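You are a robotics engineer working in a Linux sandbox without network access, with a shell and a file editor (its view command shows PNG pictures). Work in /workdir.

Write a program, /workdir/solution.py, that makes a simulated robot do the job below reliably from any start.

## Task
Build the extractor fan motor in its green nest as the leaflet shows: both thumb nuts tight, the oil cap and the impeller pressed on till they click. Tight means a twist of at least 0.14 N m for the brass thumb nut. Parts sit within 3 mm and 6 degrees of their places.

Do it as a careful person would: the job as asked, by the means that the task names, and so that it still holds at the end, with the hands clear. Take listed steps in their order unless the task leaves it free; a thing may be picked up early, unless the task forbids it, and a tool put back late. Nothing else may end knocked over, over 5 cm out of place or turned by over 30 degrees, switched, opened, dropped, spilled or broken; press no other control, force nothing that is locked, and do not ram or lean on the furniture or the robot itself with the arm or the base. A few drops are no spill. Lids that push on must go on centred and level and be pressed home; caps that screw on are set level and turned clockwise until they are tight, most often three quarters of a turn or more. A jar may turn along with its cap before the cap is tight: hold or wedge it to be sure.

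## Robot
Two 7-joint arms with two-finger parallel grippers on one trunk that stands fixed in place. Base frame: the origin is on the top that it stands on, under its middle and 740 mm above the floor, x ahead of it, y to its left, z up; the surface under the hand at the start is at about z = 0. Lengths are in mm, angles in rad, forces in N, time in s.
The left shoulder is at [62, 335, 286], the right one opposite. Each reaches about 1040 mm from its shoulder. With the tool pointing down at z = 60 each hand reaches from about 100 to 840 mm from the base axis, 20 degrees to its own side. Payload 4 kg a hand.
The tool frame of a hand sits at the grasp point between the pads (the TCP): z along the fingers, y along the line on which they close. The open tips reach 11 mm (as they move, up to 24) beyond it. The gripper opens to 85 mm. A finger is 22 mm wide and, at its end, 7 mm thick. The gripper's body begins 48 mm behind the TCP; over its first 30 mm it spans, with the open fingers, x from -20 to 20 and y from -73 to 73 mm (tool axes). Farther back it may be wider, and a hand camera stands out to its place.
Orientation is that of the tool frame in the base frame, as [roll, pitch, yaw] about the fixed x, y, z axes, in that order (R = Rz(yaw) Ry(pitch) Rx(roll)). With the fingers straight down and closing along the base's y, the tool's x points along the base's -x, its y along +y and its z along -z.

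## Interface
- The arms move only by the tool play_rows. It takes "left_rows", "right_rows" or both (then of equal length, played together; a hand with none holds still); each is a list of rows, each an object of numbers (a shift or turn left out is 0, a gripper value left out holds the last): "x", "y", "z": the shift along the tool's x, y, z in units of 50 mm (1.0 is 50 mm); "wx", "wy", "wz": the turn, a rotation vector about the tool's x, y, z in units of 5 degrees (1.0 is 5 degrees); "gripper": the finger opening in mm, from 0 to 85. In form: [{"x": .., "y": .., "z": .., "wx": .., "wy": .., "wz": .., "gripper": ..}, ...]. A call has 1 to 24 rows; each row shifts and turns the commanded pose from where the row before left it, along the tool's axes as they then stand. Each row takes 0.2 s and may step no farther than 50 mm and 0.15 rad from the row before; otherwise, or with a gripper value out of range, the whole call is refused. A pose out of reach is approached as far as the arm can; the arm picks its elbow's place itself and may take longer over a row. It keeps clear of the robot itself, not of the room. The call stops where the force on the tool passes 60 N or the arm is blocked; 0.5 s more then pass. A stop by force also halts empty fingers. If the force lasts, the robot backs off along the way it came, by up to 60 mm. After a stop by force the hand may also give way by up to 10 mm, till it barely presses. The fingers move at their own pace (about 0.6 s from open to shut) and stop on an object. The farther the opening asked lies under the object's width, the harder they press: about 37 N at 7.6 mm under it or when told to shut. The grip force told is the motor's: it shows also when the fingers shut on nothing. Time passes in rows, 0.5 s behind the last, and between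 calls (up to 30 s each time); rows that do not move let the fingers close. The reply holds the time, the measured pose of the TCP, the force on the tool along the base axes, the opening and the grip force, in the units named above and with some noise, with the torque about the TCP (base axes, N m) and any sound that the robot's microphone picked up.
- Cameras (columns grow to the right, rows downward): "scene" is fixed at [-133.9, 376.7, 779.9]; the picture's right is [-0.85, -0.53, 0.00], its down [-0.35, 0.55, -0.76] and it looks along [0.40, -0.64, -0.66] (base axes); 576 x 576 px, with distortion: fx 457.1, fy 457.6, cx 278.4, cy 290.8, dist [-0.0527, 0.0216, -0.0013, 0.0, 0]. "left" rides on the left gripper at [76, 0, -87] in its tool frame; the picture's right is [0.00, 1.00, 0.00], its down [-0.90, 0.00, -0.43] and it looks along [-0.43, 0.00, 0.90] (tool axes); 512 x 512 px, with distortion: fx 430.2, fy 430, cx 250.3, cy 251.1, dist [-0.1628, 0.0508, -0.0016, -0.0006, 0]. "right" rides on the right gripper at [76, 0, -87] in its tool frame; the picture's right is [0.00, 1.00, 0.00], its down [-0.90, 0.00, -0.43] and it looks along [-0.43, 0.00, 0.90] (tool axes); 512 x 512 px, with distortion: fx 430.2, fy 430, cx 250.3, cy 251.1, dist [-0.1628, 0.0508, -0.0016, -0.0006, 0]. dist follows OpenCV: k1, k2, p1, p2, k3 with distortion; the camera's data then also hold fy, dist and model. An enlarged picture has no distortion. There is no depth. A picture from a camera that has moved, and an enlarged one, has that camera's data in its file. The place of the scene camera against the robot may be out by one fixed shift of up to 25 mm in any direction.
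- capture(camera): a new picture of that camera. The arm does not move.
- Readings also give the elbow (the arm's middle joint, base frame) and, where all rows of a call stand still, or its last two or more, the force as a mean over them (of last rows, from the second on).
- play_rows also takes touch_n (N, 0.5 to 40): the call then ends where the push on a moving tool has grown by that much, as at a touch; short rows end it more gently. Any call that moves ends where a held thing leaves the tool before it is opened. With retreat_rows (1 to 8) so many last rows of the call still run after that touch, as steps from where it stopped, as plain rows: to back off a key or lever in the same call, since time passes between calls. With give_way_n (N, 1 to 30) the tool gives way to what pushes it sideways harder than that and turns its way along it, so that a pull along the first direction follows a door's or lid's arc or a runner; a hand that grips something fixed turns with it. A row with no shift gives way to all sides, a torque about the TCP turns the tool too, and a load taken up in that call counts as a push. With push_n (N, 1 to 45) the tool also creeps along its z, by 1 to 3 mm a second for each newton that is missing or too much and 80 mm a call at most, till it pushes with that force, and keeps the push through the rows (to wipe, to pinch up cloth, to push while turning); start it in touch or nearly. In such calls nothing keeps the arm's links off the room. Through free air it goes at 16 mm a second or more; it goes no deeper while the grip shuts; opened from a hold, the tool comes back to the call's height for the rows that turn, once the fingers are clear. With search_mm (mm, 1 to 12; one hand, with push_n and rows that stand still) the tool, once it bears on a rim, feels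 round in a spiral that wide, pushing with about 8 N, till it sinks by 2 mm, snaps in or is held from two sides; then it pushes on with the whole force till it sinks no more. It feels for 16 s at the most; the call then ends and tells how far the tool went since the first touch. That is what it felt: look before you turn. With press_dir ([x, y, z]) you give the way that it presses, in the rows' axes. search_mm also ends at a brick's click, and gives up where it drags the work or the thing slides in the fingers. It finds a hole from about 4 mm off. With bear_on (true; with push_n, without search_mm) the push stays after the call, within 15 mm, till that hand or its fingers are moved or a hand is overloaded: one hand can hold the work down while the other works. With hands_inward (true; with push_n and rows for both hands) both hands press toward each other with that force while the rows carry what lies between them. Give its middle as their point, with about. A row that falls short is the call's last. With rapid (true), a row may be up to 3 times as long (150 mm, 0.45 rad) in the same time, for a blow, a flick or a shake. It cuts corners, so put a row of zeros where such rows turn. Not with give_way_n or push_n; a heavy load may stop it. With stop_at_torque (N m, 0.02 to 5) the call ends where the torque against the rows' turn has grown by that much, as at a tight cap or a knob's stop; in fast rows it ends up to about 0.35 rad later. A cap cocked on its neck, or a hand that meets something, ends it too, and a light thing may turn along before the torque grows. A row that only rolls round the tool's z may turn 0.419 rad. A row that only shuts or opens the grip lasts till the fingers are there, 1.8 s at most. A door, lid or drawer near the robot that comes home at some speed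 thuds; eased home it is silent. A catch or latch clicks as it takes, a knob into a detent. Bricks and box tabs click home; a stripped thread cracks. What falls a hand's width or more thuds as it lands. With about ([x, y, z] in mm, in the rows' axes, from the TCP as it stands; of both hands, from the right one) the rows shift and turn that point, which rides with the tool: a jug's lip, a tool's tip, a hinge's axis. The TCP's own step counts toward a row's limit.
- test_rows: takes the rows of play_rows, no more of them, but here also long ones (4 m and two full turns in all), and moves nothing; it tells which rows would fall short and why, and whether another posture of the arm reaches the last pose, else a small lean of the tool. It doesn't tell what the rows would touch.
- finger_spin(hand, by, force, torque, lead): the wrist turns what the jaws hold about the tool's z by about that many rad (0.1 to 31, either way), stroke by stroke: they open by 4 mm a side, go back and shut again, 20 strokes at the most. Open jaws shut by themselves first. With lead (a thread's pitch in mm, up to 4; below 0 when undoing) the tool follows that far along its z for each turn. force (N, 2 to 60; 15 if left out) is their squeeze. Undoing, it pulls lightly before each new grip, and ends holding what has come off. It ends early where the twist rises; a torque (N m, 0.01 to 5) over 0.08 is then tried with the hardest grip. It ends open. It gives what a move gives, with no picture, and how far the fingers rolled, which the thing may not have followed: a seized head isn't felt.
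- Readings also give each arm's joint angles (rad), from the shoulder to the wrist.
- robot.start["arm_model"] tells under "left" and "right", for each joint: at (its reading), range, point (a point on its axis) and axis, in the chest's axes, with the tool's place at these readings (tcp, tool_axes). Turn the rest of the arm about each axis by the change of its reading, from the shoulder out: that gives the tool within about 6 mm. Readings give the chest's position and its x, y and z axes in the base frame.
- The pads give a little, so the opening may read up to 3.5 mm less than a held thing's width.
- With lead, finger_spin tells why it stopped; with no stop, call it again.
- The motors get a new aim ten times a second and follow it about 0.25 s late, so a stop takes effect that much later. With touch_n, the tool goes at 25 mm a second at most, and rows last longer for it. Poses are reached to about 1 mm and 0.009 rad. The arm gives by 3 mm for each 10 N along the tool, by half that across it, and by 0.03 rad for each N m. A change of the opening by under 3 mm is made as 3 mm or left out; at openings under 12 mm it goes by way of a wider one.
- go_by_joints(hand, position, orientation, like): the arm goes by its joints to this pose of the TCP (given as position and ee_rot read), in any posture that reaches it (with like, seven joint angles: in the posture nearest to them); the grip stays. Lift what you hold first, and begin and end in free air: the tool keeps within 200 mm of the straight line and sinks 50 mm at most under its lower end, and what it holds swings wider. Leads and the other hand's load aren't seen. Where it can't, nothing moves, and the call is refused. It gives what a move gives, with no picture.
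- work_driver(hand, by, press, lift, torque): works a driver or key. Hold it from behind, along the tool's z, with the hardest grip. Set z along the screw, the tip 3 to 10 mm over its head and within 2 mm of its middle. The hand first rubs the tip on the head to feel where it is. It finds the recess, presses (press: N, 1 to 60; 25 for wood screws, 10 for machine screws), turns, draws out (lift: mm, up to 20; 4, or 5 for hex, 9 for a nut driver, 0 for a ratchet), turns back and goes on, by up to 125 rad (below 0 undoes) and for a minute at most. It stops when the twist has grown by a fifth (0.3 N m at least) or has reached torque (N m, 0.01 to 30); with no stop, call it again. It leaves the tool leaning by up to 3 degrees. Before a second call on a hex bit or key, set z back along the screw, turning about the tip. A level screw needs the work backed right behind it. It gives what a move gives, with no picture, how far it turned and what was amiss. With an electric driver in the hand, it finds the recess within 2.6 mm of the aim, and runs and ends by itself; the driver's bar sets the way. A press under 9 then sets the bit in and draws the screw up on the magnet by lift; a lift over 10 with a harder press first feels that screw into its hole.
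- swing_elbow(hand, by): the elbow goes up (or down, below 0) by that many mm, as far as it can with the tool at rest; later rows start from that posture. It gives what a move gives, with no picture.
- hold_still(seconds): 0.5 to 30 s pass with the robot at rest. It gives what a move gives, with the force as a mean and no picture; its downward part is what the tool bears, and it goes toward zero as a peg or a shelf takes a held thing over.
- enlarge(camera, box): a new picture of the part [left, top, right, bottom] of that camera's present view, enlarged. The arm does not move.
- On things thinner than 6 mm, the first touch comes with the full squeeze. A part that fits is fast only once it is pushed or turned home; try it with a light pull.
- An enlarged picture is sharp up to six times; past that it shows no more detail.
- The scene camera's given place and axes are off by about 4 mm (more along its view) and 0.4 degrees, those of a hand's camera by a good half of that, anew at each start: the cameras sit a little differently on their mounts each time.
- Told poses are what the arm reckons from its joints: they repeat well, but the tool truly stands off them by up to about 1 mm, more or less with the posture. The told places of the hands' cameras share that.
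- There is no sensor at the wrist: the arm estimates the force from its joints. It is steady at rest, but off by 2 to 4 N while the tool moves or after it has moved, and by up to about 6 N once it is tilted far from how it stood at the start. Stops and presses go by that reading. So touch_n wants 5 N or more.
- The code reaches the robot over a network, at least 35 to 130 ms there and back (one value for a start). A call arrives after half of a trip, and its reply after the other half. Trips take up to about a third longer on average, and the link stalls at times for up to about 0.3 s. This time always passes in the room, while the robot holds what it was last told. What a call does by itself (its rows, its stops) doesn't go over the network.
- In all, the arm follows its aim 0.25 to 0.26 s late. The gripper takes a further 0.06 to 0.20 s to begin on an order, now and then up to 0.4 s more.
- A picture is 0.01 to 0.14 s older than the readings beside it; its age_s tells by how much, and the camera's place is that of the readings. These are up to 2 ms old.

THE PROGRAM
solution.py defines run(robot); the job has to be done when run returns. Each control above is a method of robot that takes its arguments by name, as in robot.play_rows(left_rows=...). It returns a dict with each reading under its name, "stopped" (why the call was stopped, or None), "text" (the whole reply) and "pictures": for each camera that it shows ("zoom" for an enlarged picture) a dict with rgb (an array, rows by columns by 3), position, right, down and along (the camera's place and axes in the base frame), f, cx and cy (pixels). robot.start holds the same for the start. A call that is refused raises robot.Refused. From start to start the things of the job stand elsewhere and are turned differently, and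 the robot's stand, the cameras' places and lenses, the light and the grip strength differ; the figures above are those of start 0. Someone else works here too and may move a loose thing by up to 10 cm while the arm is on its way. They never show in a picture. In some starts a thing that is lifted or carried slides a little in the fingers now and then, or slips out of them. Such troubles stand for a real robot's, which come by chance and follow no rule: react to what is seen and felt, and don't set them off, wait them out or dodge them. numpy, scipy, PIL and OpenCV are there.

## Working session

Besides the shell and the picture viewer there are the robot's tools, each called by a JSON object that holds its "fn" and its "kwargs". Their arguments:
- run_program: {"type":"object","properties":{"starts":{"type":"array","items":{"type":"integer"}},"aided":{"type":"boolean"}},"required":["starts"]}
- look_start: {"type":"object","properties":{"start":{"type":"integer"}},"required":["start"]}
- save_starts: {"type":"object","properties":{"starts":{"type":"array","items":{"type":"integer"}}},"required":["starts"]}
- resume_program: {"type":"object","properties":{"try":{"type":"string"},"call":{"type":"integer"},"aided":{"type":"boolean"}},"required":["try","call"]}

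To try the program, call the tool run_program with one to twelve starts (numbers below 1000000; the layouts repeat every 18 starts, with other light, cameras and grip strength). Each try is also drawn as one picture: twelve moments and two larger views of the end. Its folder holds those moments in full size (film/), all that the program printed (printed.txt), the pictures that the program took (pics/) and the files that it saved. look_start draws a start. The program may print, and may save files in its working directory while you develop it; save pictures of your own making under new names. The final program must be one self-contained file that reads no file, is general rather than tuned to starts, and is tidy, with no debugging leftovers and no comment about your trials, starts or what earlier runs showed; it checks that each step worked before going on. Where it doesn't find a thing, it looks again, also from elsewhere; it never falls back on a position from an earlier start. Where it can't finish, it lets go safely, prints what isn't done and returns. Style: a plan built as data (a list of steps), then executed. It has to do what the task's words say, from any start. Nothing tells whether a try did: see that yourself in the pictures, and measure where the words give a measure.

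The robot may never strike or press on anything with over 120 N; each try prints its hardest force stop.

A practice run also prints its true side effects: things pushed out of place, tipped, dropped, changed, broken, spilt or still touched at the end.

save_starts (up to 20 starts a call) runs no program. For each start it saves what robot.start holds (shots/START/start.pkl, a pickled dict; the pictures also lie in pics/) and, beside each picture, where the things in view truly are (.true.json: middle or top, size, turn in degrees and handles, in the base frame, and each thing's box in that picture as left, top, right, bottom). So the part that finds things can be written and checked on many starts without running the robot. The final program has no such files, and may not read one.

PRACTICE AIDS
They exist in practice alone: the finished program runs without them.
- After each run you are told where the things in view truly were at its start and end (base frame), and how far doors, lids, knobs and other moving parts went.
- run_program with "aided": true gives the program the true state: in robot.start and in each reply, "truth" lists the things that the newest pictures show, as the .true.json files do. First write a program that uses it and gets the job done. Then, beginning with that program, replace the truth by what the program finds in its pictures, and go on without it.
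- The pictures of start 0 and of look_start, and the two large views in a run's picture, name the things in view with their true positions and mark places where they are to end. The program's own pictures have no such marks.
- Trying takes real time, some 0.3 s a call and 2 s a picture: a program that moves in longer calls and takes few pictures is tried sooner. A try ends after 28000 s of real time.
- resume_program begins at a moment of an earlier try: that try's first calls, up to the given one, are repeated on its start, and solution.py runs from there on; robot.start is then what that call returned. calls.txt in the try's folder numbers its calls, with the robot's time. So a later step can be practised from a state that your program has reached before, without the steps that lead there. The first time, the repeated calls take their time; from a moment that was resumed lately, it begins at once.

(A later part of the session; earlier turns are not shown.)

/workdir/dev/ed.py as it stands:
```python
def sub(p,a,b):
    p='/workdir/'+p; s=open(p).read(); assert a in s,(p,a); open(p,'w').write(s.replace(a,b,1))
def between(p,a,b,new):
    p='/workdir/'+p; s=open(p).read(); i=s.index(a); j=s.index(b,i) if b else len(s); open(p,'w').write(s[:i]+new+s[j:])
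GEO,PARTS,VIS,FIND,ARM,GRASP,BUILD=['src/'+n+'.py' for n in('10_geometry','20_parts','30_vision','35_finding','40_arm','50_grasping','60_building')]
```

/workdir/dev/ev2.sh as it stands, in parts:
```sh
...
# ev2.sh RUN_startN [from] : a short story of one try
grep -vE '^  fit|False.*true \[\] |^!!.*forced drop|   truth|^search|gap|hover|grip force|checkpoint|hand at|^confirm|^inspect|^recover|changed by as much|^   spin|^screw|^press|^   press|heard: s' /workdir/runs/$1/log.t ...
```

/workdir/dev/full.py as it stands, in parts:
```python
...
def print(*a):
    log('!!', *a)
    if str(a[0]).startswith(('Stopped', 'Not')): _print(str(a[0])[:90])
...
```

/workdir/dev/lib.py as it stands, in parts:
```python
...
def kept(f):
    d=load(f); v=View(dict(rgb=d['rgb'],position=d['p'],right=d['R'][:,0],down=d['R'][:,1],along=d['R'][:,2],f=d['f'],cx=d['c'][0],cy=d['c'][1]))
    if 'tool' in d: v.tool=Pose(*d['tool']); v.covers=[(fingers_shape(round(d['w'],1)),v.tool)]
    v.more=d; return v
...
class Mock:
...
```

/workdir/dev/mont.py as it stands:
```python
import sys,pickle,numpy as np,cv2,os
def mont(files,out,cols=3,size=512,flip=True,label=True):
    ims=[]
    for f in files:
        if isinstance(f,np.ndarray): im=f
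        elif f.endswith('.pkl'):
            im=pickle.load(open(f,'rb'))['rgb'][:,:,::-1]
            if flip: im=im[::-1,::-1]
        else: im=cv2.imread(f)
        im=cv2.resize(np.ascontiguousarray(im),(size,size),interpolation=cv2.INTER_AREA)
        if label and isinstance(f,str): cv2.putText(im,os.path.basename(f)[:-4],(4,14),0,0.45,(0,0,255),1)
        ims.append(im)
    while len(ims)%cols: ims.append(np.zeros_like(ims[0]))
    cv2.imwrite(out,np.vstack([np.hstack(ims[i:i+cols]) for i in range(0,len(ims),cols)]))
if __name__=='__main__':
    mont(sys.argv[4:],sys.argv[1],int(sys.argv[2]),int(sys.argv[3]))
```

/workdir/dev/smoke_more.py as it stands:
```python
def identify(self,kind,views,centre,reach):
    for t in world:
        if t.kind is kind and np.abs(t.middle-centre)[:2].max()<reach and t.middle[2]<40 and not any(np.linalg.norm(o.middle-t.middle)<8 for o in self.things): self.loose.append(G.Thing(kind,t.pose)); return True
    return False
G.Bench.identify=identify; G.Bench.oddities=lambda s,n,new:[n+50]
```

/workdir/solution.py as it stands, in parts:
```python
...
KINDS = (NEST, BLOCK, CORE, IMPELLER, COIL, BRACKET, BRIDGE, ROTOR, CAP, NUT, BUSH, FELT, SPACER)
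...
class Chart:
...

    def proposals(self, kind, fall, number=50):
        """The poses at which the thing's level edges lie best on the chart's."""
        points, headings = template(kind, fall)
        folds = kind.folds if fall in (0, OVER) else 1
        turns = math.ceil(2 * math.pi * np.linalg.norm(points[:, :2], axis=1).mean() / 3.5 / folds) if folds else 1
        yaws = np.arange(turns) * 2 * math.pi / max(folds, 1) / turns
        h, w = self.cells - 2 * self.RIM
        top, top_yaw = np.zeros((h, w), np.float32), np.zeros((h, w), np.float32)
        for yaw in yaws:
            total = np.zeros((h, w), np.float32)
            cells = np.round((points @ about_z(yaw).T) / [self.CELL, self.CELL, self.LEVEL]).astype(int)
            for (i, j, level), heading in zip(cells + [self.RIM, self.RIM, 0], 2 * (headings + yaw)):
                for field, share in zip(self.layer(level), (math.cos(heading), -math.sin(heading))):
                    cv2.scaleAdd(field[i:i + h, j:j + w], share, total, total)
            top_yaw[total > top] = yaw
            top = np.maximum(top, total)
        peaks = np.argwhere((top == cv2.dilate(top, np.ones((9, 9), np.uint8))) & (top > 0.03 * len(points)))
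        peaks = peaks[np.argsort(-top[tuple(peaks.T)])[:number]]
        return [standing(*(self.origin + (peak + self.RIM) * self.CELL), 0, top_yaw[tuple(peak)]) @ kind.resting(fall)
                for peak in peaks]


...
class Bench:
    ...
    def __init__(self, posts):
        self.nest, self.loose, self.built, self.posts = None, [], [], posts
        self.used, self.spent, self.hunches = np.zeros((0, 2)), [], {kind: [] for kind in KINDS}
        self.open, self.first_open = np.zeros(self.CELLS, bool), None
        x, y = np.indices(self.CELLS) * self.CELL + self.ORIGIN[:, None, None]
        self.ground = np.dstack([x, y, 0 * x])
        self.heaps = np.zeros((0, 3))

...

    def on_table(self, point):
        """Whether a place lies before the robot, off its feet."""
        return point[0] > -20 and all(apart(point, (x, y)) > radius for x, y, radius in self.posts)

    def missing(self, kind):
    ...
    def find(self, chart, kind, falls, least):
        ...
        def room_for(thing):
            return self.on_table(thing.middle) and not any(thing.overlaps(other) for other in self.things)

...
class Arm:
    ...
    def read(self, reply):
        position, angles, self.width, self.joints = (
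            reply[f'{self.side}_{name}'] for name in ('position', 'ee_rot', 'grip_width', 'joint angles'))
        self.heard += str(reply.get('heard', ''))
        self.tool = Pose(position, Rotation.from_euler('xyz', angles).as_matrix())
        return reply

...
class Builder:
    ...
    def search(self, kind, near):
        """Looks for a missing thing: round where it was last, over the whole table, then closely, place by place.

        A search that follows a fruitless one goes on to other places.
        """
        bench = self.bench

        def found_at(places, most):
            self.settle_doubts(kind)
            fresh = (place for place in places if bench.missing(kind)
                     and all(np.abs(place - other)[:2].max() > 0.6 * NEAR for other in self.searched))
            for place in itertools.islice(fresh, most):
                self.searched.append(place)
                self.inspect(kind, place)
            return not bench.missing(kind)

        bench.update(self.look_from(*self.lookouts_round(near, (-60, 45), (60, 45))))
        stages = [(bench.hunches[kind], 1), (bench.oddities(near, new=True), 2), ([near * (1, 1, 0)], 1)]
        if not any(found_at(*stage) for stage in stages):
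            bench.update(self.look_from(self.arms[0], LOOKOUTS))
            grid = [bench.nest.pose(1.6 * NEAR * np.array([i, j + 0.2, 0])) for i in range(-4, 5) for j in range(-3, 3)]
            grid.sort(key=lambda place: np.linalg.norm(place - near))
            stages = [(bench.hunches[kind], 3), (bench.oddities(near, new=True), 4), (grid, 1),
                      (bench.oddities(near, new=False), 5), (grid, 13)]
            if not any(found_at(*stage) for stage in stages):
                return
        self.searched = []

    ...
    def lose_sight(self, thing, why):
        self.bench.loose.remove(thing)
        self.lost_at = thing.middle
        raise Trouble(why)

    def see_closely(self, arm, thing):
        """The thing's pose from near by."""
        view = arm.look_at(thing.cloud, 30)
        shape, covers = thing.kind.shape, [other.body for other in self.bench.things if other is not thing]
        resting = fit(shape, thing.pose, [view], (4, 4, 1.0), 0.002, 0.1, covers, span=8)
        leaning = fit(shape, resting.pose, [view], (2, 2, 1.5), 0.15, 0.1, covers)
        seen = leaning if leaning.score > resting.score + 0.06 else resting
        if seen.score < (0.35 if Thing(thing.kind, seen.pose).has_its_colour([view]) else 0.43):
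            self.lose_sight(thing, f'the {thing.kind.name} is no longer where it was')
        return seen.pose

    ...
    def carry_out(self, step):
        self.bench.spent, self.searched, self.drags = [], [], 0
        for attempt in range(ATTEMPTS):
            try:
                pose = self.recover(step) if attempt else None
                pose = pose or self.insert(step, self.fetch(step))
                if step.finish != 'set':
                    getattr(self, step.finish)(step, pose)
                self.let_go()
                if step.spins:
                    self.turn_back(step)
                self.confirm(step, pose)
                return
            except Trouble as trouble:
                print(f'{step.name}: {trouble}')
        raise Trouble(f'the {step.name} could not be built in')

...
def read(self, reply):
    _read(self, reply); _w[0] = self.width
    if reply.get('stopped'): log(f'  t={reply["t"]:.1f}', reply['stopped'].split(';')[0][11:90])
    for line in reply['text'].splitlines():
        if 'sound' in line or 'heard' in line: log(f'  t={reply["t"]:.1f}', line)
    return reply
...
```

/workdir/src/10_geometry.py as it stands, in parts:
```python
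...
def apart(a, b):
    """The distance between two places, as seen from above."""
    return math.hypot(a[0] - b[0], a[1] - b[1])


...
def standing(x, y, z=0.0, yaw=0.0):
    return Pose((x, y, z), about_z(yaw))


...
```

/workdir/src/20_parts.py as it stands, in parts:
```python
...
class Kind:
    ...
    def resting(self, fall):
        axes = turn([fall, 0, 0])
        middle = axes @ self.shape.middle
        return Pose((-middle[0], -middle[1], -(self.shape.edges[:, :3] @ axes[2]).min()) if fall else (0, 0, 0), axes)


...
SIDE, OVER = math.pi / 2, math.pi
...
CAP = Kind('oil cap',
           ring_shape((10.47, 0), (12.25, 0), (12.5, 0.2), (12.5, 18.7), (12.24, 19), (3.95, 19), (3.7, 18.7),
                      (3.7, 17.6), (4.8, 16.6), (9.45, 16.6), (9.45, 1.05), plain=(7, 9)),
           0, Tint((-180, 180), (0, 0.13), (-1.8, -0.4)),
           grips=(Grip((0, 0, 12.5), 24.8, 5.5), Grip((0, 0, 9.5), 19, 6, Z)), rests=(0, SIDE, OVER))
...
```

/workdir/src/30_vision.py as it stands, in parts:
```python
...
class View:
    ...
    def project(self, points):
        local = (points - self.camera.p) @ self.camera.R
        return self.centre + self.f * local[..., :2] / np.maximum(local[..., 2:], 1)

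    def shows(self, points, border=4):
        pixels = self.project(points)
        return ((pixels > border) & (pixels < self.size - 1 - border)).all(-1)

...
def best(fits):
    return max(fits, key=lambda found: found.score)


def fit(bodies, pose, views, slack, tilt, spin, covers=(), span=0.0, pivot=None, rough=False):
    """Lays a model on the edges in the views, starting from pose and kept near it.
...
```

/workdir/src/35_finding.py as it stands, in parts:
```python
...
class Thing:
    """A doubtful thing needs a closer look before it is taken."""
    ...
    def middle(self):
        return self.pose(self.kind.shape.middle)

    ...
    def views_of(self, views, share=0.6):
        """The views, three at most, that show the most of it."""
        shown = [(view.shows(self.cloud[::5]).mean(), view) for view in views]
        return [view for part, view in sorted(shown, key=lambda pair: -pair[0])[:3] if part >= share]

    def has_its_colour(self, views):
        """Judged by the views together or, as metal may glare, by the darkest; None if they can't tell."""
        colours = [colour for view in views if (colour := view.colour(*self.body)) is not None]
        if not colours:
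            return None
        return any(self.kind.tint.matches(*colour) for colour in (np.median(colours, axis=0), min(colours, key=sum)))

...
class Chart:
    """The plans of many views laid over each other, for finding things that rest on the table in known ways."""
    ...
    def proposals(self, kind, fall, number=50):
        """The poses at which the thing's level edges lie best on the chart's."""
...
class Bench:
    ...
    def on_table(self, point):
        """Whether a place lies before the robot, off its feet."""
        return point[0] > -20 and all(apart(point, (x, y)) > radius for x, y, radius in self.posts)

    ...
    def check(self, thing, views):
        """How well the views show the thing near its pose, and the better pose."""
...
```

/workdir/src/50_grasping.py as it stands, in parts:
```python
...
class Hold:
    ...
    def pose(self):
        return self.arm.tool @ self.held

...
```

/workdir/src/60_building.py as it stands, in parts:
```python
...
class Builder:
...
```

```bash
cd /workdir; for s in 432 435 440 442; do echo == $s; grep -E '^!!|^pick|  id|^drag' runs/048_start$s/log.txt | sed -E 's/\.0//g; s/ +/ /g' | cut -c1-135; done
```

```text
== 432
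pick oil cap at [ 235. -220. 8.] tilt 0 right lean 35 w 24.8 open 36.8 [65s]
!! TRUE oil cap laid 1.6 [([380, 20, 13], 90)]
 id01 True [([382, 19, 13], 91, 0.69)] true [([380, 20, 13], 90, 36)] 9s
pick oil cap at [382. 19. 13.] tilt 91 right lean 126 w 24.8 open 30.8 [127s]
!! TRUE oil cap laid 3.1 [([344, 19, 10], 180)]
 id02 True [([346, 18, 10], 180, 0.69)] true [([344, 19, 10], 180, 59)] 6s
pick oil cap at [346. 18. 10.] tilt 180 right lean 125 w 24.8 open 36.8 [193s]
 id03 True [([444, -199, 13], 90, 0.69)] true [([445, -201, 13], 90, 0)] 6s
pick oil cap at [ 444. -199. 13.] tilt 90 right lean 55 w 24.8 open 30.8 [246s]
!! oil cap the oil cap is no longer where it was
 id04 False [([330, 189, 21], 92, 0.41)] true [] 5s
 id05 False [([364, 159, 21], 75, 0.43)] true [] 5s
 id06 False [([292, -6, 4], 96, 0.26)] true [] 4s
 id07 True [([24, -386, 10], 64, 0.56)] true [] 4s
pick oil cap at [ 24. -388. 13.] tilt 64 right lean 109 w 24.8 open 30.8 [377s]
!! oil cap the oil cap is no longer where it was
 id08 False [([373, 161, 20], 73, 0.4)] true [] 6s
 id09 False [([334, 159, 28], 78, 0.39)] true [] 5s
 id10 False [([293, -4, 6], 10, 0.14)] true [] 6s
 id11 True [([23, -394, 27], 64, 0.57)] true [] 5s
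pick oil cap at [ 23. -394. 27.] tilt 64 right lean 109 w 24.8 open 36.8 [507s]
!! oil cap the oil cap is no longer where it was
 id12 False [([365, 159, 23], 73, 0.44)] true [] 5s
 id13 False [([335, 161, 22], 104, 0.38)] true [] 5s
 id14 False [([291, -6, 4], 11, 0.18)] true [] 4s
 id15 True [([24, -386, 10], 64, 0.58)] true [] 5s
pick oil cap at [ 24. -388. 13.] tilt 64 right lean 109 w 24.8 open 30.8 [628s]
!! oil cap the oil cap is no longer where it was
 id16 True [([168, -191, 14], 0, 0.69)] true [([170, -193, 14], 0, 86)] 9s
pick bridge bracket at [ 168. -191. 14.] tilt 0 left lean 35 w 79.7 open 85 [658s]
!! TRUE bridge bracket laid 1.6 [([152, -200, 11], 73)]
 id17 True [([150, -197, 11], 74, 0.56)] true [([152, -200, 11], 73, -73)] 8s
pick bridge bracket at [ 150. -197. 11.] tilt 74 left lean 19 w 79.7 open 85 [736s]
!! TRUE bridge bracket at the end [([160, -201, 14], 0)]
pick studded bracket at [228. 70. 35.] tilt 0 left lean 55 w 4.8 open 10.8 [796s]
!! TRUE studded bracket laid 1.7 [([221, 63, 6], 96)]
 id18 True [([223, 62, 6], 96, 0.55)] true [([221, 63, 6], 96, 113)] 9s
pick studded bracket at [223. 62. 6.] tilt 96 right lean 61 w 4.8 open 16.8 [870s]
!! studded bracket the right arm was stopped: stopped in row 5 (right hand): the held thing left the tool; the commanded pose is now th
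 id19 True [([228, 63, 7], 95, 0.57)] true [([226, 64, 6], 96, 113)] 8s
pick studded bracket at [228. 63. 7.] tilt 95 right lean 60 w 4.8 open 16.8 [934s]
 id20 True [([223, 59, 35], 0, 0.53)] true [([222, 61, 36], 0, -113)] 10s
pick studded bracket at [223. 59. 35.] tilt 0 right lean 0 w 17.9 open 29.9 [1004s]
!! bracket in
== 435
pick oil cap at [ 364. -334. 9.] tilt 0 right lean 35 w 24.8 open 36.8 [62s]
!! TRUE oil cap laid 1.6 [([461, -2, 13], 90)]
 id01 True [([462, -0, 13], 90, 0.7)] true [([461, -2, 13], 90, -112)] 9s
pick oil cap at [462. -0. 13.] tilt 90 right lean 125 w 24.8 open 30.8 [125s]
!! TRUE oil cap laid 3.1 [([519, -38, 10], 180)]
 id02 True [([519, -36, 10], 180, 0.7)] true [([519, -38, 10], 180, -139)] 6s
pick oil cap at [519. -36. 10.] tilt 180 right lean 145 w 24.8 open 36.8 [176s]
 id03 True [([424, -21, 13], 91, 0.68)] true [([423, -22, 12], 90, -150)] 5s
pick oil cap at [424. -21. 13.] tilt 91 right lean 56 w 24.8 open 30.8 [215s]
!! oil cap the right arm was stopped: stopped in row 19 (right hand): the held thing left the tool; the commanded pose is now the measu
 id04 False [([465, 212, 20], 105, 0.42)] true [] 5s
 id05 True [([554, -31, 13], 90, 0.67)] true [([554, -33, 13], 90, -96)] 5s
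pick oil cap at [554. -31. 13.] tilt 90 right lean 55 w 24.8 open 30.8 [284s]
 id06 True [([481, -39, 10], 0, 0.77)] true [([480, -40, 10], 0, 57)] 4s
pick oil cap at [481. -39. 10.] tilt 0 right lean 0 w 24.8 open 36.8 [331s]
!! TRUE oil cap at the end [([441, -62, 10], 0)]
!! no way to topple bridge bracket 1.5707963267948966
 id07 False [([633, -251, 19], 93, 0.31)] true [] 7s
 id08 False [([233, 113, 35], 100, 0.14)] true [] 8s
 id09 False [([653, -446, 26], 109, 0.24)] true [] 7s
 id10 False [([447, -59, 33], 78, 0.15)] true [] 8s
 id11 True [([162, -390, 15], 0, 0.71)] true [([162, -390, 14], 0, -10)] 9s
pick bridge bracket at [ 162. -390. 15.] tilt 0 right lean 35 w 23.6 open 35.6 [504s]
pick bridge bracket at [ 280. -140. 14.] tilt 0 right lean 0 w 23.6 open 35.6 [525s]
!! TRUE bridge bracket at the end [([420, 18, 14], 0)]
pick studded bracket at [149. -12. 35.] tilt 0 left lean 45 w 13.9 open 25.9 [554s]
!! TRUE studded bracket laid 1.7 [([179, -139, 6], 96)]
 id12 True [([180, -137, 7], 96, 0.59)] true [([179, -139, 6], 96, -65)] 10s
pick studded bracket at [ 180. -137. 7.] tilt 96 left lean 41 w 79.8 open 85 [626s]
 id13 True [([179, -139, 37], 0, 0.6)] true [([179, -141, 36], 0, 90)] 10s
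pick studded bracket at [ 179. -139. 37.] tilt 0 right lean 10 w 17.9 open 29.9 [688s]
!! bracket in
== 440
pick oil cap at [ 266. -185. 9.] tilt 0 right lean 35 w 24.8 open 36.8 [67s]
!! TRUE oil cap laid 1.6 [([443, -318, 12], 90)]
 id01 True [([443, -318, 11], 90, 0.65)] true [([443, -318, 12], 90, 10)] 7s
pick oil cap at [ 443. -318. 11.] tilt 90 right lean 145 w 24.8 open 30.8 [121s]
!! TRUE oil cap laid 3.1 [([399, -319, 10], 180)]
 id02 True [([400, -319, 10], 180, 0.73)] true [([399, -319, 10], 180, 17)] 5s
pick oil cap at [ 400. -319. 10.] tilt 180 right lean 145 w 24.8 open 36.8 [170s]
 id03 True [([429, -303, 9], 180, 0.78)] true [([428, -303, 10], 180, -83)] 5s
pick oil cap at [ 429. -303. 9.] tilt 180 right lean 145 w 24.8 open 36.8 [211s]
 id04 True [([477, -322, 10], 180, 0.69)] true [([477, -322, 10], 180, 115)] 6s
pick oil cap at [ 477. -322. 10.] tilt 180 right lean 125 w 24.8 open 36.8 [261s]
 id05 True [([401, -319, 11], 90, 0.65)] true [([401, -319, 12], 90, -75)] 5s
pick oil cap at [ 401. -319. 11.] tilt 90 right lean 35 w 24.8 open 30.8 [309s]
 id06 True [([382, -279, 9], 1, 0.74)] true [([382, -279, 10], 0, 153)] 5s
pick oil cap at [ 382. -279. 9.] tilt 1 right lean 0 w 24.8 open 36.8 [349s]
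!! TRUE oil cap at the end [([440, -320, 10], 0)]
pick bridge bracket at [ 203. -225. 13.] tilt 0 left lean 35 w 79.7 open 85 [376s]
!! TRUE bridge bracket laid 1.6 [([188, -189, 11], 73)]
 id07 True [([188, -190, 10], 73, 0.55)] true [([188, -189, 11], 73, 125)] 11s
pick bridge bracket at [ 188. -190. 10.] tilt 73 left lean 18 w 79.7 open 85 [453s]
!! TRUE bridge bracket at the end [([199, -240, 14], 0)]
pick studded bracket at [230. 25. 35.] tilt 0 left lean 45 w 13.9 open 25.9 [505s]
!! TRUE studded bracket laid 1.7 [([198, -41, 6], 96)]
 id08 True [([198, -41, 6], 95, 0.55)] true [([198, -41, 6], 96, -67)] 10s
pick studded bracket at [198. -41. 6.] tilt 95 right lean 60 w 4.8 open 16.8 [572s]
 id09 True [([261, 21, 36], 0, 0.56)] true [([260, 21, 36], 0, 90)] 9s
pick studded bracket at [261. 21. 36.] tilt 0 right lean 0 w 17.9 open 29.9 [635s]
!! bracket in
== 442
pick oil cap at [ 222. -714. 9.] tilt 0 right lean 35 w 24.8 open 36.8 [67s]
!! TRUE oil cap laid 1.6 [([218, -707, 13], 90)]
 id01 True [([218, -706, 13], 90, 0.67)] true [([218, -707, 13], 90, 92)] 9s
pick oil cap at [ 218. -706. 13.] tilt 90 right lean 125 w 24.8 open 36.8 [125s]
!! TRUE oil cap laid 3.1 [([258, -701, 10], 180)]
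 id02 True [([259, -701, 11], 179, 0.77)] true [([258, -701, 10], 180, 164)] 7s
pick oil cap at [ 259. -701. 11.] tilt 179 right lean 145 w 24.8 open 36.8 [179s]
 id03 True [([267, -718, 13], 90, 0.69)] true [([267, -718, 13], 90, -69)] 6s
pick oil cap at [ 267. -718. 13.] tilt 90 right lean 45 w 24.8 open 36.8 [222s]
 id04 True [([159, -639, 10], 1, 0.77)] true [([159, -639, 10], 0, 119)] 6s
pick oil cap at [ 159. -639. 10.] tilt 1 right lean 0 w 24.8 open 36.8 [273s]
!! TRUE oil cap at the end [([160, -680, 10], 0)]
pick bridge bracket at [ 45. -639. 14.] tilt 0 right lean 35 w 79.7 open 85 [299s]
!! TRUE bridge bracket laid 1.6 [([276, -703, 11], 73)]
 id05 True [([276, -703, 11], 74, 0.54)] true [([276, -703, 11], 73, -67)] 9s
pick bridge bracket at [ 276. -703. 11.] tilt 74 right lean 19 w 79.7 open 85 [357s]
!! TRUE bridge bracket at the end [([279, -700, 14], 0)]
 id06 True [([207, -379, 36], 0, 0.6)] true [([206, -378, 36], 0, -143)] 11s
pick studded bracket at [ 207. -379. 36.] tilt 0 right lean 55 w 4.8 open 16.8 [411s]
!! TRUE studded bracket laid 1.7 [([60, -642, 6], 96)]
 id07 True [([60, -642, 6], 96, 0.52)] true [([60, -642, 6], 96, 68)] 9s
pick studded bracket at [ 60. -642. 6.] tilt 96 right lean 61 w 4.8 open 16.8 [477s]
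 id08 True [([199, -681, 36], 0, 0.58)] true [([198, -681, 36], 0, -68), ([279, -700, 14], 0, -23)] 9s
pick studded bracket at [ 199. -681. 36.] tilt 0 right lean 0 w 13.9 open 25.9 [521s]
!! bracket in
```

```bash
cd /workdir && sed -E 's/\.0//g; s/ +/ /g' runs/048_start432/log.txt | grep -n -A22 'id03' | cut -c1-190; ls runs/048_start432/*.pkl | grep look | head -40 | xargs -n1 basename | tr '\n' ' '
```

```text
31: id03 True [([444, -199, 13], 90, 0.69)] true [([445, -201, 13], 90, 0)] 6s
32-pick oil cap at [ 444. -199. 13.] tilt 90 right lean 55 w 24.8 open 30.8 [246s]
33- fit011 see_closely oil cap score 04 moved [ 8. 16.27 2.68] turned [-0. -0. 1.72] at [ 4523 -173.44 15.58]
34- fit012 see_closely oil cap score 04 moved [-04 -0.23 09] turned [-0.11 -0.11 -0.18] at [ 4522 -173.67 15.65]
35-!! oil cap the oil cap is no longer where it was
36-search oil cap [340. 20. 20.] [260s]
37- update: new [] gone [] missing ['oil cap']
38-inspect oil cap [295. 145. 0.] [275s]
39- id04 False [([330, 189, 21], 92, 0.41)] true [] 5s
40-inspect oil cap [397. 146. 0.] [290s]
41- id05 False [([364, 159, 21], 75, 0.43)] true [] 5s
42-inspect oil cap [340. 20. 0.] [305s]
43- id06 False [([292, -6, 4], 96, 0.26)] true [] 4s
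44- update: new [('stator core', [279, -44, 8], 0), ('bridge bracket', [168, -191, 11], 0), ('bronze bush', [343, 83, 8], 0), ('bronze bush', [177, -63, 7], 0), ('felt ring', [379, -31, 4], 
45-inspect oil cap [ 23. -431. 16.] [359s]
46- id07 True [([24, -386, 10], 64, 0.56)] true [] 4s
47-pick oil cap at [ 24. -388. 13.] tilt 64 right lean 109 w 24.8 open 30.8 [377s]
48- fit013 see_closely oil cap score 07 moved [ 35 16.82 3.17] turned [-0. -0. 1.52] at [ 27.39 -379.59 11.76]
49- fit014 see_closely oil cap score 08 moved [-01 08 0.14] turned [0.4 0.3 0.12] at [ 27.38 -379.48 11.83]
50-!! oil cap the oil cap is no longer where it was
51-search oil cap [340. 20. 20.] [386s]
52- update: new [('stator core', [282, -48, 8], 0), ('impeller', [469, 7, 13], 0), ('bridge bracket', [172, -195, 13], 0), ('bronze bush', [180, -68, 9], 0), ('bronze bush', [347, 80, 9], 0)
53-inspect oil cap [385. 143. 0.] [400s]
look10_0.pkl look10_1.pkl look10_2.pkl look10_3.pkl look11_0.pkl look11_1.pkl look11_2.pkl look11_3.pkl look2_0.pkl look2_1.pkl look2_2.pkl look2_3.pkl look3_0.pkl look3_1.pkl look3_2.pkl look3_3.pkl look4_0.pkl look4_1.pkl look4_10.pkl look4_11.pkl look4_12.pkl look4_13.pkl look4_14.pkl look4_15.pkl look4_2.pkl look4_3.pkl look4_4.pkl look4_5.pkl look4_6.pkl look4_7.pkl look4_8.pkl look4_9.pkl look5_0.pkl look5_1.pkl look5_2.pkl look5_3.pkl look6_0.pkl look6_1.pkl look6_10.pkl look6_11.pkl 
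```

```bash
cd /workdir/dev && cat > t59.py <<'E'
from lib import *
d='/workdir/runs/048_start432/'
V=[kept(d+f'look4_{k}.pkl') for k in range(16)]
P=np.array([475,-271,13.]); ims=[]
def crop(v,P,r=70):
    u=v.project(P[None])[0].astype(int); im=cv2.copyMakeBorder(np.ascontiguousarray(v.rgb[:,:,::-1]),r,r,r,r,0)[u[1]:u[1]+2*r,u[0]:u[0]+2*r]; return cv2.resize(im,(280,280),interpolation=cv2.INTER_CUBIC)
for v in V:
    if v.shows(P[None])[0]: ims.append(crop(v,P))
ims=ims[:3]
for k in range(3): v=kept(d+f'id07_{k}.pkl'); ims.append(crop(v,np.array([24,-386,10.]),150))
cv2.imwrite('/workdir/tmp/m.png',np.hstack(ims))
C=Chart(V); b=Builder(Mock(432)); B=b.bench
for fall in (SIDE,):
    pr=C.proposals(CAP,fall)
    for i,p in enumerate(pr):
        t=Thing(CAP,p); s=B.check(t,V)
        if s.score>0 or apart(t.middle,P)<30: print(i,t.middle.round(),round(s.score,2),t.has_its_colour(t.views_of(V)),B.on_table(t.middle))
E
python3 t59.py
```

```text
9 [292. 157.  13.] 0.24 True True
14 [  22. -431.   13.] 0.66 True True
37 [ 562. -196.   13.] 0.34 True True
38 [299. -38.  13.] 0.2 True True
43 [-31. -26.  13.] 0.34 True False
```

View /workdir/tmp/m.png

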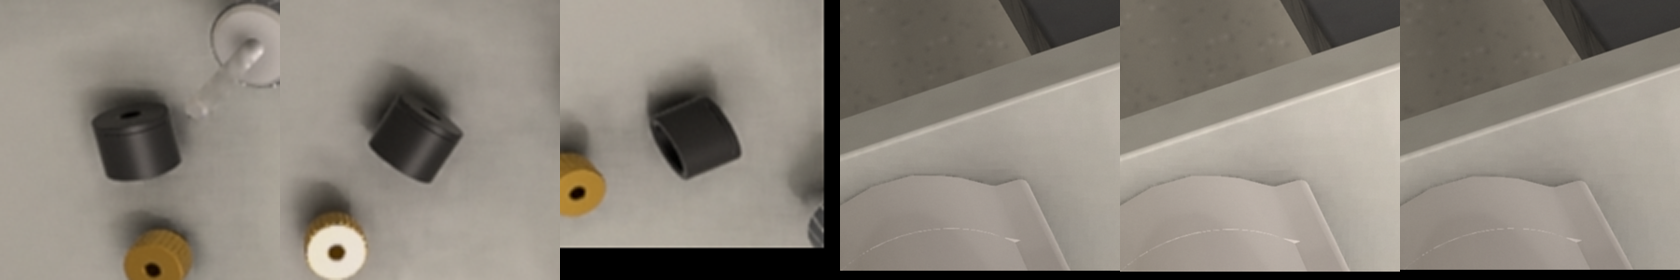

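```bash
cd /workdir/dev && cat > t59.py <<'E'
from lib import *
d='/workdir/runs/048_start432/'
for n in (4,6,8):
  fs=sorted(glob.glob(d+f'look{n}_*.pkl'),key=lambda f:int(f.split('_')[-1][:-4]))
  if len(fs)<16: continue
  V=[kept(f) for f in fs]; P=np.array([475,-271,0.])
  for k,v in enumerate(V):
    if v.shows(P[None])[0]:
        s=best(fit(CAP.shape,standing(*(P[:2]+o),0,y)@CAP.resting(SIDE),[v],(4,4,.3),.01,.2,span=8) for y in np.arange(0,6.28,.4) for o in ((0,0),(10,0),(-10,0),(0,10),(0,-10)))
        print(n,k,s.pose(CAP.shape.middle).round(1),s.pose.R[:,2].round(2),round(s.score,2))
  C=Chart(V); pr=C.proposals(CAP,SIDE,400)
  print([(i,Thing(CAP,p).middle.round().tolist()) for i,p in enumerate(pr) if apart(Thing(CAP,p).middle,P)<25])
E
python3 t59.py; sed -n '/^def edge_field/,/^def fit/p' ../src/30_vision.py
```

```text
4 4 [ 475.9 -269.5   12.4] [ 0.98 -0.22 -0.  ] 0.54
4 9 [ 475.1 -268.5   12.4] [ 0.97 -0.23 -0.01] 0.54
4 11 [ 474.1 -267.5   12.5] [ 0.98 -0.2   0.01] 0.62
[(58, [476.0, -263.0, 13.0]), (244, [472.0, -281.0, 13.0])]
6 4 [ 475.9 -269.5   12.4] [ 0.97 -0.23 -0.  ] 0.55
6 9 [ 475.2 -268.7   12.4] [ 0.97 -0.23 -0.01] 0.52
6 11 [ 473.9 -267.4   12.5] [ 0.98 -0.21  0.01] 0.62
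[(62, [476.0, -264.0, 13.0]), (223, [471.0, -282.0, 13.0])]
8 4 [ 475.9 -269.2   12.4] [ 0.98 -0.22  0.  ] 0.57
8 9 [ 475.1 -269.    12.4] [ 0.97 -0.23 -0.01] 0.52
8 11 [ 474.1 -267.4   12.4] [ 0.98 -0.2   0.01] 0.61
[(59, [476.0, -265.0, 13.0]), (248, [471.0, -282.0, 13.0])]
def edge_field(light):
    """Per pixel: the doubled direction of the edge there, of length 0 (none) to 1 (clear)."""
    dx, dy = (cv2.Sobel(light, cv2.CV_32F, *order, scale=0.25) for order in ((1, 0), (0, 1)))
    xx, yy, xy = (dx * dx).sum(2), (dy * dy).sum(2), (dx * dy).sum(2)
    return np.dstack([xx - yy, 2 * xy]) / (xx + yy + 0.07 ** 2)[..., None]


@dataclass
class Fit:
    pose: Pose
    score: float
    points: int = 0

    @property
    def evidence(self):
        """Grows with the edges that are found, and shrinks with those that are not."""
        return (self.score - 0.3) * self.points


def best(fits):
    return max(fits, key=lambda found: found.score)


def fit(bodies, pose, views, slack, tilt, spin, covers=(), span=0.0, pivot=None, rough=False):
```

```bash
cd /workdir/dev && cat > x.py <<'E'
from ed import *
sub(FIND,"def proposals(self, kind, fall, number=50):","def proposals(self, kind, fall, number=80):")
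sub(FIND,"""        self.used, self.spent, self.hunches = np.zeros((0, 2)), [], {kind: [] for kind in KINDS}
""","""        self.used, self.spent, self.mirages = np.zeros((0, 2)), [], []
        self.hunches = {kind: [] for kind in KINDS}
""")
sub(FIND,'''    def on_table(self, point):
        """Whether a place lies before the robot, off its feet."""
        return point[0] > -20 and all(apart(point, (x, y)) > radius for x, y, radius in self.posts)
''','''    def likely(self, point):
        """Whether a part may lie at a place: before the robot, off its feet, and not where one twice proved false."""
        on_table = point[0] > -20 and all(apart(point, (x, y)) > radius for x, y, radius in self.posts)
        return on_table and sum(apart(point, mirage) < 20 for mirage in self.mirages) < 2
''')
s=open('/workdir/'+FIND).read().replace('self.on_table(','self.likely('); open('/workdir/'+FIND,'w').write(s)
sub(BUILD,"""            self.lose_sight(thing, f'the {thing.kind.name} is no longer where it was')
""","""            self.bench.mirages.append(thing.middle)
            self.lose_sight(thing, f'the {thing.kind.name} is no longer where it was')
""")
sub(BUILD,"""            if not any(found_at(*stage) for stage in stages):
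                return
        self.searched = []
""","""            if not any(found_at(*stage) for stage in stages):
                bench.mirages = []
                return
        self.searched = []
""")
sub(BUILD,"self.bench.spent, self.searched, self.drags = [], [], 0","self.bench.spent, self.bench.mirages, self.searched, self.drags = [], [], [], 0")
E
python3 x.py; cd ..; grep -n "on_table" src/*.py dev/*.py | cut -c1-120; awk 'length>120' src/*.py; cat src/*.py > solution.py; (OMP_NUM_THREADS=1 timeout 550 python3 dev/smoke.py 3 5 0.01 > tmp/s2.txt 2>&1 &); rm -f tmp/smoke/log.txt; OMP_NUM_THREADS=1 timeout 550 python3 dev/smoke.py 16 2 0.01 | tail -15; cat tmp/s2.txt
```

```text
src/35_finding.py:242:        on_table = point[0] > -20 and all(apart(point, (x, y)) > radius for x, y, radius in self.p
src/35_finding.py:243:        return on_table and sum(apart(point, mirage) < 20 for mirage in self.mirages) < 2
dev/x.py:7:sub(FIND,'''    def on_table(self, point):
dev/x.py:12:        on_table = point[0] > -20 and all(apart(point, (x, y)) > radius for x, y, radius in self.posts)
dev/x.py:13:        return on_table and sum(apart(point, mirage) < 20 for mirage in self.mirages) < 2
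dev/x.py:15:s=open('/workdir/'+FIND).read().replace('self.on_table(','self.likely('); open('/workdir/'+FIND,'w').write(s
stator core: the right arm was stopped:             the held thing left
oil cap: the right arm was stopped:             the held thing left
oil cap: the right arm was stopped:             the held thing left
The motor is built.
```

```bash
cd /workdir; sleep 60; cat tmp/s2.txt; rm -rf backup/src_049; cp -r src backup/src_049; cp solution.py backup/solution_049.py; cmp <(cat src/*.py) solution.py && echo final
```

```text
studded bracket: the right arm was stopped:             the held thing left
lower bush: the right arm was stopped:             the held thing left
lower bush: the right arm was stopped:             the held thing left
lower bush: the right arm was stopped:             the held thing left
field coil: the left arm was stopped:             the held thing left
spacer: the right arm was stopped:             the held thing left
bridge bracket: the right arm was stopped:             the held thing left
felt ring: the right arm was stopped:             the held thing left
oil cap: the right arm was stopped:             the held thing left
The motor is built.
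final
```

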